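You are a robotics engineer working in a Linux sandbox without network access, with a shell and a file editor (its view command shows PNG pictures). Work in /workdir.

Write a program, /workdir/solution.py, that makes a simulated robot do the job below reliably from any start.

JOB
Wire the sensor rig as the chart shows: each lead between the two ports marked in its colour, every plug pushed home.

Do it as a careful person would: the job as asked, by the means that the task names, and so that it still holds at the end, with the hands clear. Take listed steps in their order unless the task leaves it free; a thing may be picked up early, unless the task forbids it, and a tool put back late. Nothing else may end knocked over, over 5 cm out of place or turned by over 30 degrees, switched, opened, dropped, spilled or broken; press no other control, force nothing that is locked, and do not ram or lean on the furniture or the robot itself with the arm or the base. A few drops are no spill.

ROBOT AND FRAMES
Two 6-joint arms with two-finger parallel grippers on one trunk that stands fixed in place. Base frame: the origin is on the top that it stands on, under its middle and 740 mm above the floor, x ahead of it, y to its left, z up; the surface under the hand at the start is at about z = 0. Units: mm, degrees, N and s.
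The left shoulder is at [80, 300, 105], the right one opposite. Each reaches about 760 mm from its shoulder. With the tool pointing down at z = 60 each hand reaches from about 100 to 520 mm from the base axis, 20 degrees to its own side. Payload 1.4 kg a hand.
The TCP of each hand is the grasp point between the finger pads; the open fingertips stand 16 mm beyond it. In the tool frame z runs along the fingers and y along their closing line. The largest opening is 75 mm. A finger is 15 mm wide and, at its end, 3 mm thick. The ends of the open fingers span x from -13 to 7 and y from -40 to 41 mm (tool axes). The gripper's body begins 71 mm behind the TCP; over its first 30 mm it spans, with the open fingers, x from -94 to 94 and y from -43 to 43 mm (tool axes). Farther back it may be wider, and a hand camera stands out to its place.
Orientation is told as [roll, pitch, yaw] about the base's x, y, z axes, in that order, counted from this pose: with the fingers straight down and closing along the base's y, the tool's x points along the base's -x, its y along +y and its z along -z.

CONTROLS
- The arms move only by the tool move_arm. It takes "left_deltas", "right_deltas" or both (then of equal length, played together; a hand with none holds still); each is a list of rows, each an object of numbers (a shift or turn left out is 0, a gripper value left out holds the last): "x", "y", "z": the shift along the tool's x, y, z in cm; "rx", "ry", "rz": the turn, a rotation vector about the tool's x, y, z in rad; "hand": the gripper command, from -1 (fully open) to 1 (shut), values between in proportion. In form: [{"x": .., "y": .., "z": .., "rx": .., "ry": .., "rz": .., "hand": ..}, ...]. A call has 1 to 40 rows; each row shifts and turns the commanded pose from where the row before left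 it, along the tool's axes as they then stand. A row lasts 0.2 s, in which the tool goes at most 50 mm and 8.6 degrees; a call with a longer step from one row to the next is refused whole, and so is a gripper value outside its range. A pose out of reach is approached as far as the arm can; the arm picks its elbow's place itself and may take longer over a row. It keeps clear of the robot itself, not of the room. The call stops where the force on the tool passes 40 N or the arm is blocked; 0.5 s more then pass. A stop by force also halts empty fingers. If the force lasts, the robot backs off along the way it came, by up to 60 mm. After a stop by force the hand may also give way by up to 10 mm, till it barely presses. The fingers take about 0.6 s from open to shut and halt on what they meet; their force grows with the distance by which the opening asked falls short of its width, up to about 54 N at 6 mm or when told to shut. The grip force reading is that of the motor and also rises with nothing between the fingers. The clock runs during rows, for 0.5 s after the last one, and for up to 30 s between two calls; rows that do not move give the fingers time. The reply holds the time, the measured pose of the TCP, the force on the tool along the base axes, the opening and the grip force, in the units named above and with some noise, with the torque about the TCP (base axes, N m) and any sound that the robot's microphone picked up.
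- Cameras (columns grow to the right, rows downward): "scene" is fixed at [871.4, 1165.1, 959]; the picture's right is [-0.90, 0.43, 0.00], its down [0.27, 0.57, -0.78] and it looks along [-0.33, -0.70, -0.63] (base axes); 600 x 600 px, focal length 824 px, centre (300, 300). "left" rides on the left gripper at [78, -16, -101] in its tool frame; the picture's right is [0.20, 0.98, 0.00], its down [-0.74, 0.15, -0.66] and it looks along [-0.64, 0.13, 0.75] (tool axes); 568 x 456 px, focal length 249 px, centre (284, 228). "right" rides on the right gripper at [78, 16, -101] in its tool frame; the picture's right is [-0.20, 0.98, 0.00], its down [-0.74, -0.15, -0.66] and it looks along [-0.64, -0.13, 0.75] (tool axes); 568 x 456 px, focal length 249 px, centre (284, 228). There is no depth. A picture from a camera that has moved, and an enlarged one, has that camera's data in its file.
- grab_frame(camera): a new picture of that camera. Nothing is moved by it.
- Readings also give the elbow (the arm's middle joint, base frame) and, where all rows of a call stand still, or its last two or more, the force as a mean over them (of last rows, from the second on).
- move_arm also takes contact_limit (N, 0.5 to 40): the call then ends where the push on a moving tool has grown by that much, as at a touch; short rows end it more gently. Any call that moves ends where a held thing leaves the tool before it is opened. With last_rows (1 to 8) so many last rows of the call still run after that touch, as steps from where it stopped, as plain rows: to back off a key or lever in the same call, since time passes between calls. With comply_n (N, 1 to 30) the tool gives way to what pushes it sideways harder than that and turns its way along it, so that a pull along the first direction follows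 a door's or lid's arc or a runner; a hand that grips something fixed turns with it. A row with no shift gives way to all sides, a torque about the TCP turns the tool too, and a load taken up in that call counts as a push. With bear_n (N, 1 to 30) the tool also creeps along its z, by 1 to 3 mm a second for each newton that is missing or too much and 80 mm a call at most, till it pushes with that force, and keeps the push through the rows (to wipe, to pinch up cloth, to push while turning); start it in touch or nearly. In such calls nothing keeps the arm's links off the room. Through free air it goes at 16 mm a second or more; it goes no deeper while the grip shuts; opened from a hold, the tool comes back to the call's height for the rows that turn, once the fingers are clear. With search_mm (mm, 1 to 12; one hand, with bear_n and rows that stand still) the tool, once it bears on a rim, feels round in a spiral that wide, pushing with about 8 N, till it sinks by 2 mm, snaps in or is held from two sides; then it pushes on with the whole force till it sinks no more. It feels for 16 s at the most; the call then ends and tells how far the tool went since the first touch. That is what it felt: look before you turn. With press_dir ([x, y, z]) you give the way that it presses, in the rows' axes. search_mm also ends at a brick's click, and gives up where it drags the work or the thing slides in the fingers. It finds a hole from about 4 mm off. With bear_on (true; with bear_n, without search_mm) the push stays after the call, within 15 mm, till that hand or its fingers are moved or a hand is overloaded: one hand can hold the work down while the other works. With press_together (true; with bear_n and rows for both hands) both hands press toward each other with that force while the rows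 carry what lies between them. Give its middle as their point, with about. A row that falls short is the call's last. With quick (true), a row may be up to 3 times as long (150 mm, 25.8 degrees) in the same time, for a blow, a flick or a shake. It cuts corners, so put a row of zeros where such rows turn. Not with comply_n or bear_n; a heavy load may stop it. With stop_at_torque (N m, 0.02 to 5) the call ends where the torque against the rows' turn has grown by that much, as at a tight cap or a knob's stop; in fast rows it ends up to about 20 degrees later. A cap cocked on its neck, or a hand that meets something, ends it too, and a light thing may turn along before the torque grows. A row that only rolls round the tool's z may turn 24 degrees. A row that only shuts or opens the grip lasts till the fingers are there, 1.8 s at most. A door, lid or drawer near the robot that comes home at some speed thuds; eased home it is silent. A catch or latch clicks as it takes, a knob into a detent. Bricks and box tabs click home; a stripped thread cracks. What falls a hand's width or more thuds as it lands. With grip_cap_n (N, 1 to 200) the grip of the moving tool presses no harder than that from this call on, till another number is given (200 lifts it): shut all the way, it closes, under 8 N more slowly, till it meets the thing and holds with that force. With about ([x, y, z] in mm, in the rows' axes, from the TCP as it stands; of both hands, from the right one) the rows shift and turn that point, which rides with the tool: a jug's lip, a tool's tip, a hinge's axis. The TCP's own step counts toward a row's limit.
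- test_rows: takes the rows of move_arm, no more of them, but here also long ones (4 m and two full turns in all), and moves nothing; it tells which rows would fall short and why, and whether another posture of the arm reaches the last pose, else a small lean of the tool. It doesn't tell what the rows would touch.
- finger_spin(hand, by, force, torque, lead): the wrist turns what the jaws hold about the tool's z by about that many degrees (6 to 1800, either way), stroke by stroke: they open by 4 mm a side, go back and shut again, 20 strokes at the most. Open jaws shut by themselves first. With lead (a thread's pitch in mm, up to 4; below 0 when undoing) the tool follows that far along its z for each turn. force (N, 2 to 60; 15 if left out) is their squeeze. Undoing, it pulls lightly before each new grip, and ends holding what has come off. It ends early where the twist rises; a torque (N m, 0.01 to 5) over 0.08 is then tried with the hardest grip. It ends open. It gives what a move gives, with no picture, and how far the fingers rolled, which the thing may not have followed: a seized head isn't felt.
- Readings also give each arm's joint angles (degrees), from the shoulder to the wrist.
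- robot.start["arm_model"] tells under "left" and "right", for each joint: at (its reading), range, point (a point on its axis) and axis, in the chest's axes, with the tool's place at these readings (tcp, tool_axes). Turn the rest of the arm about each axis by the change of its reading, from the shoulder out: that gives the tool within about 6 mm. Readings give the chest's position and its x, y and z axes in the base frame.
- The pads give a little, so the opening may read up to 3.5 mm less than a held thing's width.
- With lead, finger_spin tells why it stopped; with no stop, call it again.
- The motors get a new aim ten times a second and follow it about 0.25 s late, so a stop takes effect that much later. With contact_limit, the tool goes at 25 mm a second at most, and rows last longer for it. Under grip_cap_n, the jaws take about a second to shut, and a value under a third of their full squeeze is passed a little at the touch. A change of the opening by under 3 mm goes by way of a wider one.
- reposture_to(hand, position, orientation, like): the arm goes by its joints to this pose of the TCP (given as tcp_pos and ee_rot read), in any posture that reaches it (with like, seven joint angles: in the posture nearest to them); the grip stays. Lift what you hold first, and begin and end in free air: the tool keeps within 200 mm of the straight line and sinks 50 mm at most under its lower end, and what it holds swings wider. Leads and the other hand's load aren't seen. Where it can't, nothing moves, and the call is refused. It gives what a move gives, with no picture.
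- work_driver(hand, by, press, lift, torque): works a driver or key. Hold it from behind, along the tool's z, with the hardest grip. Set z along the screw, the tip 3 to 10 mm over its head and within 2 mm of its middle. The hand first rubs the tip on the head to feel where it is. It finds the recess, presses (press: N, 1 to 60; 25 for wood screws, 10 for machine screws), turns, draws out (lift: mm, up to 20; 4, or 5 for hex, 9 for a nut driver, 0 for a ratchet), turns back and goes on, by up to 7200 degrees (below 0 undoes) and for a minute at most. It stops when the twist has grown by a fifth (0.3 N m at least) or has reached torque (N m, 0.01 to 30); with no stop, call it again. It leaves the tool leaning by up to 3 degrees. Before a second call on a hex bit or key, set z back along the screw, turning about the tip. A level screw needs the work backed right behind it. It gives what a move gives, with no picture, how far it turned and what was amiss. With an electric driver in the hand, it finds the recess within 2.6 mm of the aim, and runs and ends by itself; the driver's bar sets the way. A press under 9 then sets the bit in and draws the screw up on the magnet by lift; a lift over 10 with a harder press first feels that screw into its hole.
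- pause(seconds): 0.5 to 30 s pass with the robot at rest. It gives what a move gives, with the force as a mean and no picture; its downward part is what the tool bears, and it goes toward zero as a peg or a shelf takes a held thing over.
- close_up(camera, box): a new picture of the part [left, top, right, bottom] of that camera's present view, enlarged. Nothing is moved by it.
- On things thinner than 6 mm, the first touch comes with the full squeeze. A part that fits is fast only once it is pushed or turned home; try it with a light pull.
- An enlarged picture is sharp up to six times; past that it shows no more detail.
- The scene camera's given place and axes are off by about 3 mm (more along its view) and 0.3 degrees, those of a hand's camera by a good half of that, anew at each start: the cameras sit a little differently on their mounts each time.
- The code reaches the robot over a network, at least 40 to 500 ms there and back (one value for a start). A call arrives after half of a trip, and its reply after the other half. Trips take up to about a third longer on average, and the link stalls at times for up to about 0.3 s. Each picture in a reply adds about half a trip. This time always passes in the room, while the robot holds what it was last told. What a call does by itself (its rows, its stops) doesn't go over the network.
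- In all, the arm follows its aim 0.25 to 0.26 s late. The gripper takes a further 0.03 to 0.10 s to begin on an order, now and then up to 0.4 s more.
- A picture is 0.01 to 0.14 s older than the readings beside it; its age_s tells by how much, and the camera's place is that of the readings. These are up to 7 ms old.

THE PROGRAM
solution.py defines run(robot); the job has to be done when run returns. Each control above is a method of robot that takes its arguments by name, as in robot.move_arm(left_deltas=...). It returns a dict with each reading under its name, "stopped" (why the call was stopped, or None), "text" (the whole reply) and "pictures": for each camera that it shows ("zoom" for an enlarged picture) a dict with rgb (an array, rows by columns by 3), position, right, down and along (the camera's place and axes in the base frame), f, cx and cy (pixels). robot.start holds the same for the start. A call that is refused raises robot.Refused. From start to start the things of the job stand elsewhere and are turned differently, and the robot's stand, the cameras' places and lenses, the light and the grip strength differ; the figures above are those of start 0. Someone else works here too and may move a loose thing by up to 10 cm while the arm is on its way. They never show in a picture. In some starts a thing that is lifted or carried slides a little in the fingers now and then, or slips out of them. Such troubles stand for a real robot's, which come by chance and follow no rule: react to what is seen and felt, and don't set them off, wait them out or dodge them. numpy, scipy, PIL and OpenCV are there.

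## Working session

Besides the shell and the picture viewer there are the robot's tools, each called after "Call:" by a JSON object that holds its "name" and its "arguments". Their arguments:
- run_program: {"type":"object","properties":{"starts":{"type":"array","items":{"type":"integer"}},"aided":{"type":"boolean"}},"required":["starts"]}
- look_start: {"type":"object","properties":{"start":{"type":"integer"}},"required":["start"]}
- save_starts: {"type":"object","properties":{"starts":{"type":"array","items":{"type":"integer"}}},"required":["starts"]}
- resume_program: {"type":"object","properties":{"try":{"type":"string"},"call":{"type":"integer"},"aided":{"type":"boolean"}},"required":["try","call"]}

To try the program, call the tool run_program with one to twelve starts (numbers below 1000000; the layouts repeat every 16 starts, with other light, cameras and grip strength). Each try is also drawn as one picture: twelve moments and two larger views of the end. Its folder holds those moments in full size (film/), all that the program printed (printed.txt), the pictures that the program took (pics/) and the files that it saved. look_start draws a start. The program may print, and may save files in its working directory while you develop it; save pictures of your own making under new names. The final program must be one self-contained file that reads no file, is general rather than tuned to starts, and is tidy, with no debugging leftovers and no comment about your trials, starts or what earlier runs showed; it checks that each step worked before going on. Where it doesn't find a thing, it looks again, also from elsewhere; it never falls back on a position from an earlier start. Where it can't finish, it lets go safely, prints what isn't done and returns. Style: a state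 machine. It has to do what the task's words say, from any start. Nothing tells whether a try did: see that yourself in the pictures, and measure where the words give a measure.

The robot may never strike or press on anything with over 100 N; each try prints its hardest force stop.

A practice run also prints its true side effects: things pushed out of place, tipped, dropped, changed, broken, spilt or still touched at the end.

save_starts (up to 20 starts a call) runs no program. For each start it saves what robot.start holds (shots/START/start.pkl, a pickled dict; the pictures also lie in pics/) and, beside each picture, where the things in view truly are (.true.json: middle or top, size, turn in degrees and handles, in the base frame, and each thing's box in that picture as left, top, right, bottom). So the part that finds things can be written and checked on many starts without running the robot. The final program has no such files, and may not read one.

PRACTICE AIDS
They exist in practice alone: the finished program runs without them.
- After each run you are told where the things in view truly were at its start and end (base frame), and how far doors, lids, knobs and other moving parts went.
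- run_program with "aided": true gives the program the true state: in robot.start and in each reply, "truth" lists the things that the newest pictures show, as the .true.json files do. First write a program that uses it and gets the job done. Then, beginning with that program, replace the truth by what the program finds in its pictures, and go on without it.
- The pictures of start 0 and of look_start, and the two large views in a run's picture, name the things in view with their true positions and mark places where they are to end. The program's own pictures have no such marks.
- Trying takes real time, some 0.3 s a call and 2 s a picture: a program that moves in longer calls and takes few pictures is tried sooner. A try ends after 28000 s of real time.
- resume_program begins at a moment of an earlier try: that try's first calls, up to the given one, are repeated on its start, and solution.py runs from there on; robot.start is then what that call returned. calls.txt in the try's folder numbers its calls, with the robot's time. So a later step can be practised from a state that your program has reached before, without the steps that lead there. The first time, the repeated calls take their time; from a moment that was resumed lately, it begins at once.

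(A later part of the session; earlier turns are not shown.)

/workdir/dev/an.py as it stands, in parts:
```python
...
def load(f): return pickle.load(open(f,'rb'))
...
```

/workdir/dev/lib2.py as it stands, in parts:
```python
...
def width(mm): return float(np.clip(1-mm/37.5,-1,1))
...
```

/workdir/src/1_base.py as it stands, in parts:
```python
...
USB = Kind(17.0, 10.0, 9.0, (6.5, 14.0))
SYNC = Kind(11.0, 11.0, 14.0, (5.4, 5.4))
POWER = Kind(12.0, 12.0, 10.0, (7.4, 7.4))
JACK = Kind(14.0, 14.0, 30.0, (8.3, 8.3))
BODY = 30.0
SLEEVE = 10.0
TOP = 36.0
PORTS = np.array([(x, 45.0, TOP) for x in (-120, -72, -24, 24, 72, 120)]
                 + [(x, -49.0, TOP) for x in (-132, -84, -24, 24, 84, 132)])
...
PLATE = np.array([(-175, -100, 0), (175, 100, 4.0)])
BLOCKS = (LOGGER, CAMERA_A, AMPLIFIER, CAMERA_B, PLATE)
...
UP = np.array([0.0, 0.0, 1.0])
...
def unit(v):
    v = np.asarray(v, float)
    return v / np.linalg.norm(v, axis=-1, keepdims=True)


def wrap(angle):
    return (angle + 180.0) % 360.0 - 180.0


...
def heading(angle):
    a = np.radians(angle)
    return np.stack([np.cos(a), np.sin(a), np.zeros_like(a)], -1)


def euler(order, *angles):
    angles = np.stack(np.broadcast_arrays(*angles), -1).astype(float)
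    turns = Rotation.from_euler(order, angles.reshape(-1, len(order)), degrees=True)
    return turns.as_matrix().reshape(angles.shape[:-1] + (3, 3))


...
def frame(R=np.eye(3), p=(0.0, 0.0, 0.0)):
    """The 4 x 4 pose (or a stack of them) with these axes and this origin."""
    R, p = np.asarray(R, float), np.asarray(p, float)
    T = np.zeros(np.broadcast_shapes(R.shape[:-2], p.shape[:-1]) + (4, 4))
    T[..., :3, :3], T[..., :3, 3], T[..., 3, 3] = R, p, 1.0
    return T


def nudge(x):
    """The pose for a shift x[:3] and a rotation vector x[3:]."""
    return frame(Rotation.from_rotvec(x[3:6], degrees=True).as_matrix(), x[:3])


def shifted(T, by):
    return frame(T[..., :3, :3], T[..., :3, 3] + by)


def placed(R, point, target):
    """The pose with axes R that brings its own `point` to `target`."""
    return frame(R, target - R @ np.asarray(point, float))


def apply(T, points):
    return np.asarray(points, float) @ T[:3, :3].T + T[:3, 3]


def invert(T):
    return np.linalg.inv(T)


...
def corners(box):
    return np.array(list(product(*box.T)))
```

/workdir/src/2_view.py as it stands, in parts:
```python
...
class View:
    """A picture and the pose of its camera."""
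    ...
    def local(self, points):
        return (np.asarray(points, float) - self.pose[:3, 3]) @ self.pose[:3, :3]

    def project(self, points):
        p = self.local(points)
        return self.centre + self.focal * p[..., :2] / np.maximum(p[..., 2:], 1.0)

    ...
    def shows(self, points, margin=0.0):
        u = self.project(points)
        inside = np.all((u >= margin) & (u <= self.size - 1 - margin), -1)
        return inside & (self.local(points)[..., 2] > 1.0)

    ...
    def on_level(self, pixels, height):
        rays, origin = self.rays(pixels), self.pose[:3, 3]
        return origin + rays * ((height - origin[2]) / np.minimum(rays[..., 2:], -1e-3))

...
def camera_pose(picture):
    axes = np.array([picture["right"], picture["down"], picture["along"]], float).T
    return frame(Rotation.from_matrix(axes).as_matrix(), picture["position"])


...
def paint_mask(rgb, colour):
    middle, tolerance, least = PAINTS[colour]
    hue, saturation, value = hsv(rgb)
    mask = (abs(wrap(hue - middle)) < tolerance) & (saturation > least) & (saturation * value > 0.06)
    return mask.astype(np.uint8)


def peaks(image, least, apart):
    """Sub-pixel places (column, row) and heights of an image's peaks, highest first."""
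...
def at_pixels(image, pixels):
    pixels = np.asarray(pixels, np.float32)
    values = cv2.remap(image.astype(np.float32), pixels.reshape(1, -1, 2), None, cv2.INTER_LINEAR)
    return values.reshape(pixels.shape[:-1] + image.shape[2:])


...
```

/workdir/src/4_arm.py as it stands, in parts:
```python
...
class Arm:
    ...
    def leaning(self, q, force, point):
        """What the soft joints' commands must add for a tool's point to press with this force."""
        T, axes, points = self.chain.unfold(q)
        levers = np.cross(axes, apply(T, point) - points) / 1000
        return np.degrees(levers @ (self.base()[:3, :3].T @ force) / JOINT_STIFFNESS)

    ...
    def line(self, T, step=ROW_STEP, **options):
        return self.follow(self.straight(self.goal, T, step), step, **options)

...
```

```bash
cd /workdir; cat > src/3_plug.py <<'E'
# ---------------------------------------------------------- plugs in pictures
# A plug's pose has its origin in the body's middle, x toward the tip, y across the width.

Fit = namedtuple("Fit", "pose quality")


def plug_parts(kind):
    """Points whose convex hulls are the body and the cable's sleeve."""
    def ring(x, radius):
        return heading(np.arange(0, 360, 15.0))[:, [2, 0, 1]] * radius + [x, 0, 0]

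    if kind is USB:
        bevel = 1.5
        ball = unit([v for v in product((-1, 0, 1), repeat=3) if any(v)]) * bevel
        half = np.array([BODY, kind.width, kind.thickness]) / 2 - bevel
        body = (corners(np.array([-half, half]))[:, None] + ball).reshape(-1, 3)
    else:
        bevel, radius = 0.6, kind.width / 2
        body = np.vstack([ring(end * (BODY / 2 - inset), radius - bevel + inset)
                          for end in (-1, 1) for inset in (0, bevel)])
    return body, np.vstack([ring(-BODY / 2, 3.5), ring(-BODY / 2 - SLEEVE, 2.5)])


PARTS = {kind: plug_parts(kind) for kind in (USB, SYNC, POWER, JACK)}


def tip_of(kind):
    return np.array([BODY / 2 + kind.tip, 0.0, 0.0])


def seated(port, spin=0.0):
    """The pose of a plug that is home in its port."""
    return frame(euler("ZY", spin, 90.0), PORTS[port] + UP * BODY / 2)


def outline(view, pose, kind):
    """Points of the plug's model on its outline, and the outward directions in the picture."""
    hulls = []
    for part in PARTS[kind]:
        pixels = view.project(apply(pose, part)).astype(np.float32)
        order = cv2.convexHull(pixels, returnPoints=False)[:, 0]
        hulls.append((part[np.r_[order, order[0]]], pixels[np.r_[order, order[0]]]))
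    scale, points, normals = view.scale(pose[:3, 3]), [], []
    for (loop, pixels), (_, other) in zip(hulls, hulls[::-1]):
        sides = np.diff(pixels, axis=0)
        walked = np.r_[0, np.cumsum(np.linalg.norm(sides, axis=1) + 1e-6)]
        marks = np.arange(0, walked[-1], scale)
        side = np.searchsorted(walked, marks, "right") - 1
        share = ((marks - walked[side]) / np.diff(walked)[side])[:, None]
        places = pixels[side] + share * sides[side]
        free = np.array([cv2.pointPolygonTest(other, tuple(map(float, u)), True) < -0.8 * scale
                         for u in places])
        points.append((loop[side] + share * (loop[side + 1] - loop[side]))[free])
        normals.append(unit(sides[side][:, ::-1] * [1, -1] + 1e-9)[free])
    return np.vstack(points), np.vstack(normals)


def edge_offsets(view, mask, pixels, normals, reach):
    """How far along each normal the paint ends, in pixels; NaN where it doesn't within reach."""
    reach, band = int(np.ceil(reach)), 4
    steps = np.arange(-reach - band, reach + band + 1)
    lines = pixels[:, None] + steps[None, :, None] * normals[:, None]
    total = np.cumsum(at_pixels(mask, lines), 1)
    drop = (2 * total[:, band:-band] - total[:, :-2 * band] - total[:, 2 * band:]) / band
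    best = np.argmax(drop - 0.2 * abs(steps[band:-band]) / reach, 1)
    change = np.sum(np.diff(at_pixels(view.rgb, lines), axis=1) ** 2, -1)
    middles = steps[:-1] + 0.5
    offsets = steps[band + best] + 0.5
    for _ in range(2):
        weights = change * np.exp(-0.5 * ((middles - offsets[:, None]) / 1.5) ** 2) + 1e-9
        offsets = weights @ middles / weights.sum(1)
    return np.where(drop[np.arange(len(best)), best] > 0.6, offsets, np.nan)


def fit_plug(views, masks, kind, expected, spread, start=None, reaches=(4.0, 2.5, 1.2, 0.7)):
    """Fit the plug's outline to the views, with its pose within about `spread` of `expected`."""
    x, quality = np.zeros(6) if start is None else np.array(start, float), 0.0
    for reach in reaches:
        pose, edges, samples = expected @ nudge(x), [], 0
        for view, mask in zip(views, masks):
            if not view.shows(pose[:3, 3]):
                return Fit(pose, 0.0)
            points, normals = outline(view, pose, kind)
            scale, pixels = view.scale(pose[:3, 3]), view.project(apply(pose, points))
            offsets = edge_offsets(view, mask, pixels, normals, max(reach * scale, 2))
            found = np.isfinite(offsets)
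            level = np.sum(pixels * normals, 1) + offsets
            edges.append((view, points[found], normals[found], level[found], max(0.12 * reach * scale, 0.7)))
            samples += len(points)

        def misses(y):
            moved = expected @ nudge(y)
            return np.concatenate([(np.sum(view.project(apply(moved, points)) * normals, 1) - level) / noise
                                   for view, points, normals, level, noise in edges] + [1.5 * y / spread])

        if sum(len(edge[1]) for edge in edges) < 12:
            return Fit(pose, 0.0)
        result = least_squares(misses, x, loss="cauchy", x_scale=[1, 1, 1, 4, 3, 3], max_nfev=8)
        x, quality = result.x, np.sum(abs(result.fun[:-6]) < 2.5) / samples
    return Fit(expected @ nudge(x), quality)


def hull_mask(view, points, grow=0):
    """The pixels that the convex hull of these points covers."""
    mask = np.zeros(view.rgb.shape[:2], np.uint8)
    ahead = points[view.local(points)[:, 2] > 20]
    if len(ahead) > 2:
        hull = cv2.convexHull(np.clip(view.project(ahead), -2e4, 2e4).astype(np.int32))
        cv2.fillConvexPoly(mask, hull, 1)
        if grow >= 1:
            cv2.polylines(mask, [hull], True, 1, 2 * int(grow))
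    return mask


def coverage(view, mask, pose, kind):
    """The share of the plug's body, at this pose, that shows the paint."""
    body = hull_mask(view, apply(pose, PARTS[kind][0]))
    return mask[body > 0].mean() if body.any() else 0.0


def support(points):
    """The height of the table or the rig under these points."""
    heights = np.zeros(np.shape(points)[:-1])
    for low, high in BLOCKS:
        over = np.all((points[..., :2] > low[:2]) & (points[..., :2] < high[:2]), -1)
        heights = np.maximum(heights, over * high[2])
    return heights


def resting_place(view, pixel, lift):
    """Where a thing seen at this pixel is, if its middle is `lift` above what it lies on."""
    on_top = view.on_level(pixel, TOP + lift)
    if support(on_top) == TOP:
        return on_top
    return view.on_level(pixel, min(support(view.on_level(pixel, lift)), PLATE[1, 2]) + lift)


def thick_spots(view, mask, kind):
    """Places where the paint is as thick as a plug's body, the most plug-like first."""
    mask = cv2.morphologyEx(mask, cv2.MORPH_CLOSE, np.ones((2, 2), np.uint8))
    depth = cv2.GaussianBlur(cv2.distanceTransform(mask, cv2.DIST_L2, 5), (0, 0), 1.0)
    spots = []
    for pixel, radius in peaks(depth, 1.4, 3):
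        place = resting_place(view, pixel, kind.thickness / 2)
        radius = (radius + 0.2) / view.scale(place)
        if 2.9 < radius < 1.1 * kind.width and all(np.linalg.norm(place - p) > 22 for _, p in spots):
            spots.append((abs(np.log(radius / (0.45 * kind.width))), place))
    return [place for _, place in sorted(spots, key=lambda spot: spot[0])]


def lying_poses(view, mask, kind, near):
    """The best poses for a plug that lies flat near this place, one for each way round."""
    image, grid = view.flat(frame(p=near), (48, 48), 1.0, mask.astype(np.float32))
    x, y = np.meshgrid(*[np.arange(-30.0, 31.0)] * 2)
    ranked = []
    for facing in np.arange(0, 360, 10.0):
        along, across = np.moveaxis(np.stack([x, y], -1) @ euler("Z", facing)[:2, :2], -1, 0)
        outside = np.maximum(abs(along) - BODY / 2, abs(across) - kind.width / 2)
        sleeve = (abs(along + BODY / 2 + SLEEVE / 2) <= SLEEVE / 2 + 2) & (abs(across) < 3.5)
        pattern = np.where(sleeve | (outside < 0), 1.0, -0.7 * ((outside > 1.5) & (outside < 8)))
        scores = cv2.matchTemplate(image, pattern.astype(np.float32), cv2.TM_CCORR)
        _, score, _, (column, row) = cv2.minMaxLoc(scores)
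        ranked.append((score, facing, grid[row + 30, column + 30]))
    ranked.sort(key=lambda entry: -entry[0])
    reverse = next(entry for entry in ranked if abs(wrap(entry[1] - ranked[0][1])) > 120)
    return [frame(euler("Z", facing), place) for _, facing, place in (ranked[0], reverse)]


def fit_loose_plug(view, mask, kind, near):
    """The pose of a loose plug near this place: lying flat, or else rolled or leaning."""
    def best(fits):
        return max(fits, key=lambda fit: fit.quality)

    flat = lying_poses(view, mask, kind, near)
    spread = np.array([30, 30, 2.0, 8 if kind is USB else 0.1, 4, 30])
    fit = best(fit_plug([view], [mask], kind, pose, spread) for pose in flat)
    if fit.quality < 0.75:
        spread = np.array([30, 30, 15, 60 if kind is USB else 0.1, 40, 30])
        leans = [(0, 40), (0, -40)] + [(60, 0), (-60, 0)] * (kind is USB)
        other = best(fit_plug([view], [mask], kind, pose, spread, [0, 0, 0, roll, pitch, 0])
                     for pose in flat for roll, pitch in leans)
        if other.quality > fit.quality + 0.1:
            return other
    return fit


def fit_held_plug(view, mask, kind, tool, expected, angles):
    """The plug's pose in the tool's frame, tried at these angles from the expected one."""
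    fits = []
    spread = np.array([8.0, 1.5, 4.0, 2.0 if kind is USB else 0.1, 25.0, 1.5])
    if abs(expected[1, 1]) < 0.7:
        spread = spread[[0, 2, 1, 3, 5, 4]]
    for angle in angles:
        turned = tool @ placed(euler("Y", angle), PINCH, PINCH) @ expected
        slides = [turned @ frame(p=(slide, 0, 0)) for slide in (0, -3, 3, -6, 6, -10, 10)]
        pose = max(slides, key=lambda T: round(coverage(view, mask, T, kind), 2))
        fits.append(fit_plug([view], [mask], kind, pose, spread))
    best = max(fits, key=lambda fit: fit.quality)
    return Fit(invert(tool) @ best.pose, best.quality)


# The place between the pads where a plug is taken, in the tool's frame.
PINCH = np.array([-4.0, 0.0, 11.0])


E
cat > dev/t_plug.py <<'E'
import pickle,time,sys,glob,json
src=''.join(open(f'/workdir/src/{n}').read() for n in ('1_base.py','2_view.py','3_plug.py','4_arm.py')); exec(src)
np.set_printoptions(precision=2, suppress=True, linewidth=160)
def V(f):
    P=pickle.load(open(f,'rb')); return View(P['rgb'],camera_pose(P),P['f'],(P['cx']-.5,P['cy']-.5)),P
def draw(v,pose,kind):
    I=v.rgb.copy(); pts,n=outline(v,pose,kind); u=v.project(apply(pose,pts))
    for a,b in zip(u,n): cv2.line(I,tuple((a*16).astype(int)),tuple(((a+4*b)*16).astype(int)),(255,255,255),1,cv2.LINE_AA,4)
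    cv2.circle(I,tuple((v.project(apply(pose,tip_of(kind)))*16).astype(int)),48,(255,0,255),1,cv2.LINE_AA,4)
    return I
ims=[]
K=dict(blue=USB,purple=USB,yellow=SYNC,red=POWER,green=JACK)
for c,k in K.items():
    v,P=V(f'/workdir/runs/013_start0/{c}.pkl'); v=v.moved(shifted(v.pose,[2000,0,3])); m=paint_mask(v.rgb,c)
    t=time.time(); sp=thick_spots(v,m,k); sp.sort(key=lambda p:np.linalg.norm(v.project(p)-[284,228]))
    f=fit_loose_plug(v,m,k,sp[0]); print(c,len(sp),f.quality,f.pose[:3,3],f.pose[:3,0],f.pose[:3,1],time.time()-t)
    g=fit_plug([v],[m],k,f.pose,np.array([50,50,50,50 if k is USB else .1,50,50])); print('    free',g.quality,g.pose[:3,3],g.pose[:3,0],g.pose[:3,1])
    ims.append(draw(v,g.pose,k))
for f in ('014_start0/z4','014_start0/z6','015_start0/a3_h','016_start0/a0_h'):
    v,P=V(f'/workdir/runs/{f}.pkl'); S=P['state']; m=paint_mask(v.rgb,'blue')
    M=frame(Rotation.from_matrix(np.array([[.2,.98,0],[-.74,.15,-.66],[-.64,.13,.75]]).T).as_matrix(),(78,-16,-101)); v=v.moved(M)
    t=time.time(); r=fit_held_plug(v,m,USB,np.eye(4),frame(euler('Y',20-90),PINCH),(0,20,-20,40))
    print(f,r.quality,'phi',np.degrees(np.arctan2(r.pose[0,0],r.pose[2,0])).round(1),r.pose[:3,3],apply(r.pose,tip_of(USB)),r.pose[:3,1],time.time()-t)
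    ims.append(draw(v,r.pose,USB))
cv2.imwrite('/workdir/v/a.png',np.vstack([np.hstack(ims[i:i+3]) for i in (0,3,6)])[...,::-1])
E
python3 dev/t_plug.py
```

```text
blue 2 0.8363636363636363 [2373.4   480.8     4.55] [-0.36 -0.93 -0.09] [ 0.93 -0.34 -0.16] 0.16433334350585938
    free 0.5818181818181818 [2374.08  480.41    5.9 ] [-0.36 -0.93 -0.07] [ 0.92 -0.36  0.15]
purple 1 0.8545454545454545 [2206.98   25.92    8.6 ] [ 0.98  0.17 -0.07] [-0.18  0.97 -0.16] 0.14812707901000977
    free 0.8818181818181818 [2206.98   26.      8.76] [ 0.98  0.17 -0.07] [-0.18  0.97 -0.17]
yellow 2 0.8705882352941177 [2532.41  374.89    6.1 ] [-0.62 -0.79 -0.03] [ 0.79 -0.62  0.  ] 0.1464557647705078
    free 0.8941176470588236 [2532.42  374.9     6.11] [-0.62 -0.79 -0.04] [ 0.79 -0.62  0.  ]
red 2 0.8620689655172413 [2590.21  324.      1.96] [-0.67 -0.74 -0.09] [ 0.74 -0.67  0.01] 0.14171314239501953
    free 0.8620689655172413 [2590.21  324.      1.95] [-0.67 -0.74 -0.09] [ 0.74 -0.67  0.01]
green 2 0.8571428571428571 [2109.31  131.91   11.46] [ 0.77  0.64 -0.08] [-0.64  0.77 -0.  ] 0.1444077491760254
    free 0.8673469387755102 [2109.33  131.92   11.49] [ 0.77  0.64 -0.08] [-0.64  0.77 -0.  ]
014_start0/z4 0.5185185185185185 phi 34.4 [-2.57  1.08 22.86] [11.    1.42 42.65] [ 0.01  1.   -0.03] 0.1894991397857666
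014_start0/z6 0.46296296296296297 phi 46.7 [-13.12   4.79  42.48] [ 4.34  4.29 58.94] [-0.01  1.    0.04] 0.19182443618774414
015_start0/a3_h 0.4537037037037037 phi 33.2 [-3.59  1.33 24.5 ] [ 9.56  1.72 44.58] [ 0.02  1.   -0.03] 0.2055974006652832
016_start0/a0_h 0.45794392523364486 phi 28.0 [-2.07  1.04 22.63] [ 9.21  1.84 43.81] [ 0.03  1.   -0.06] 0.1922130584716797
```

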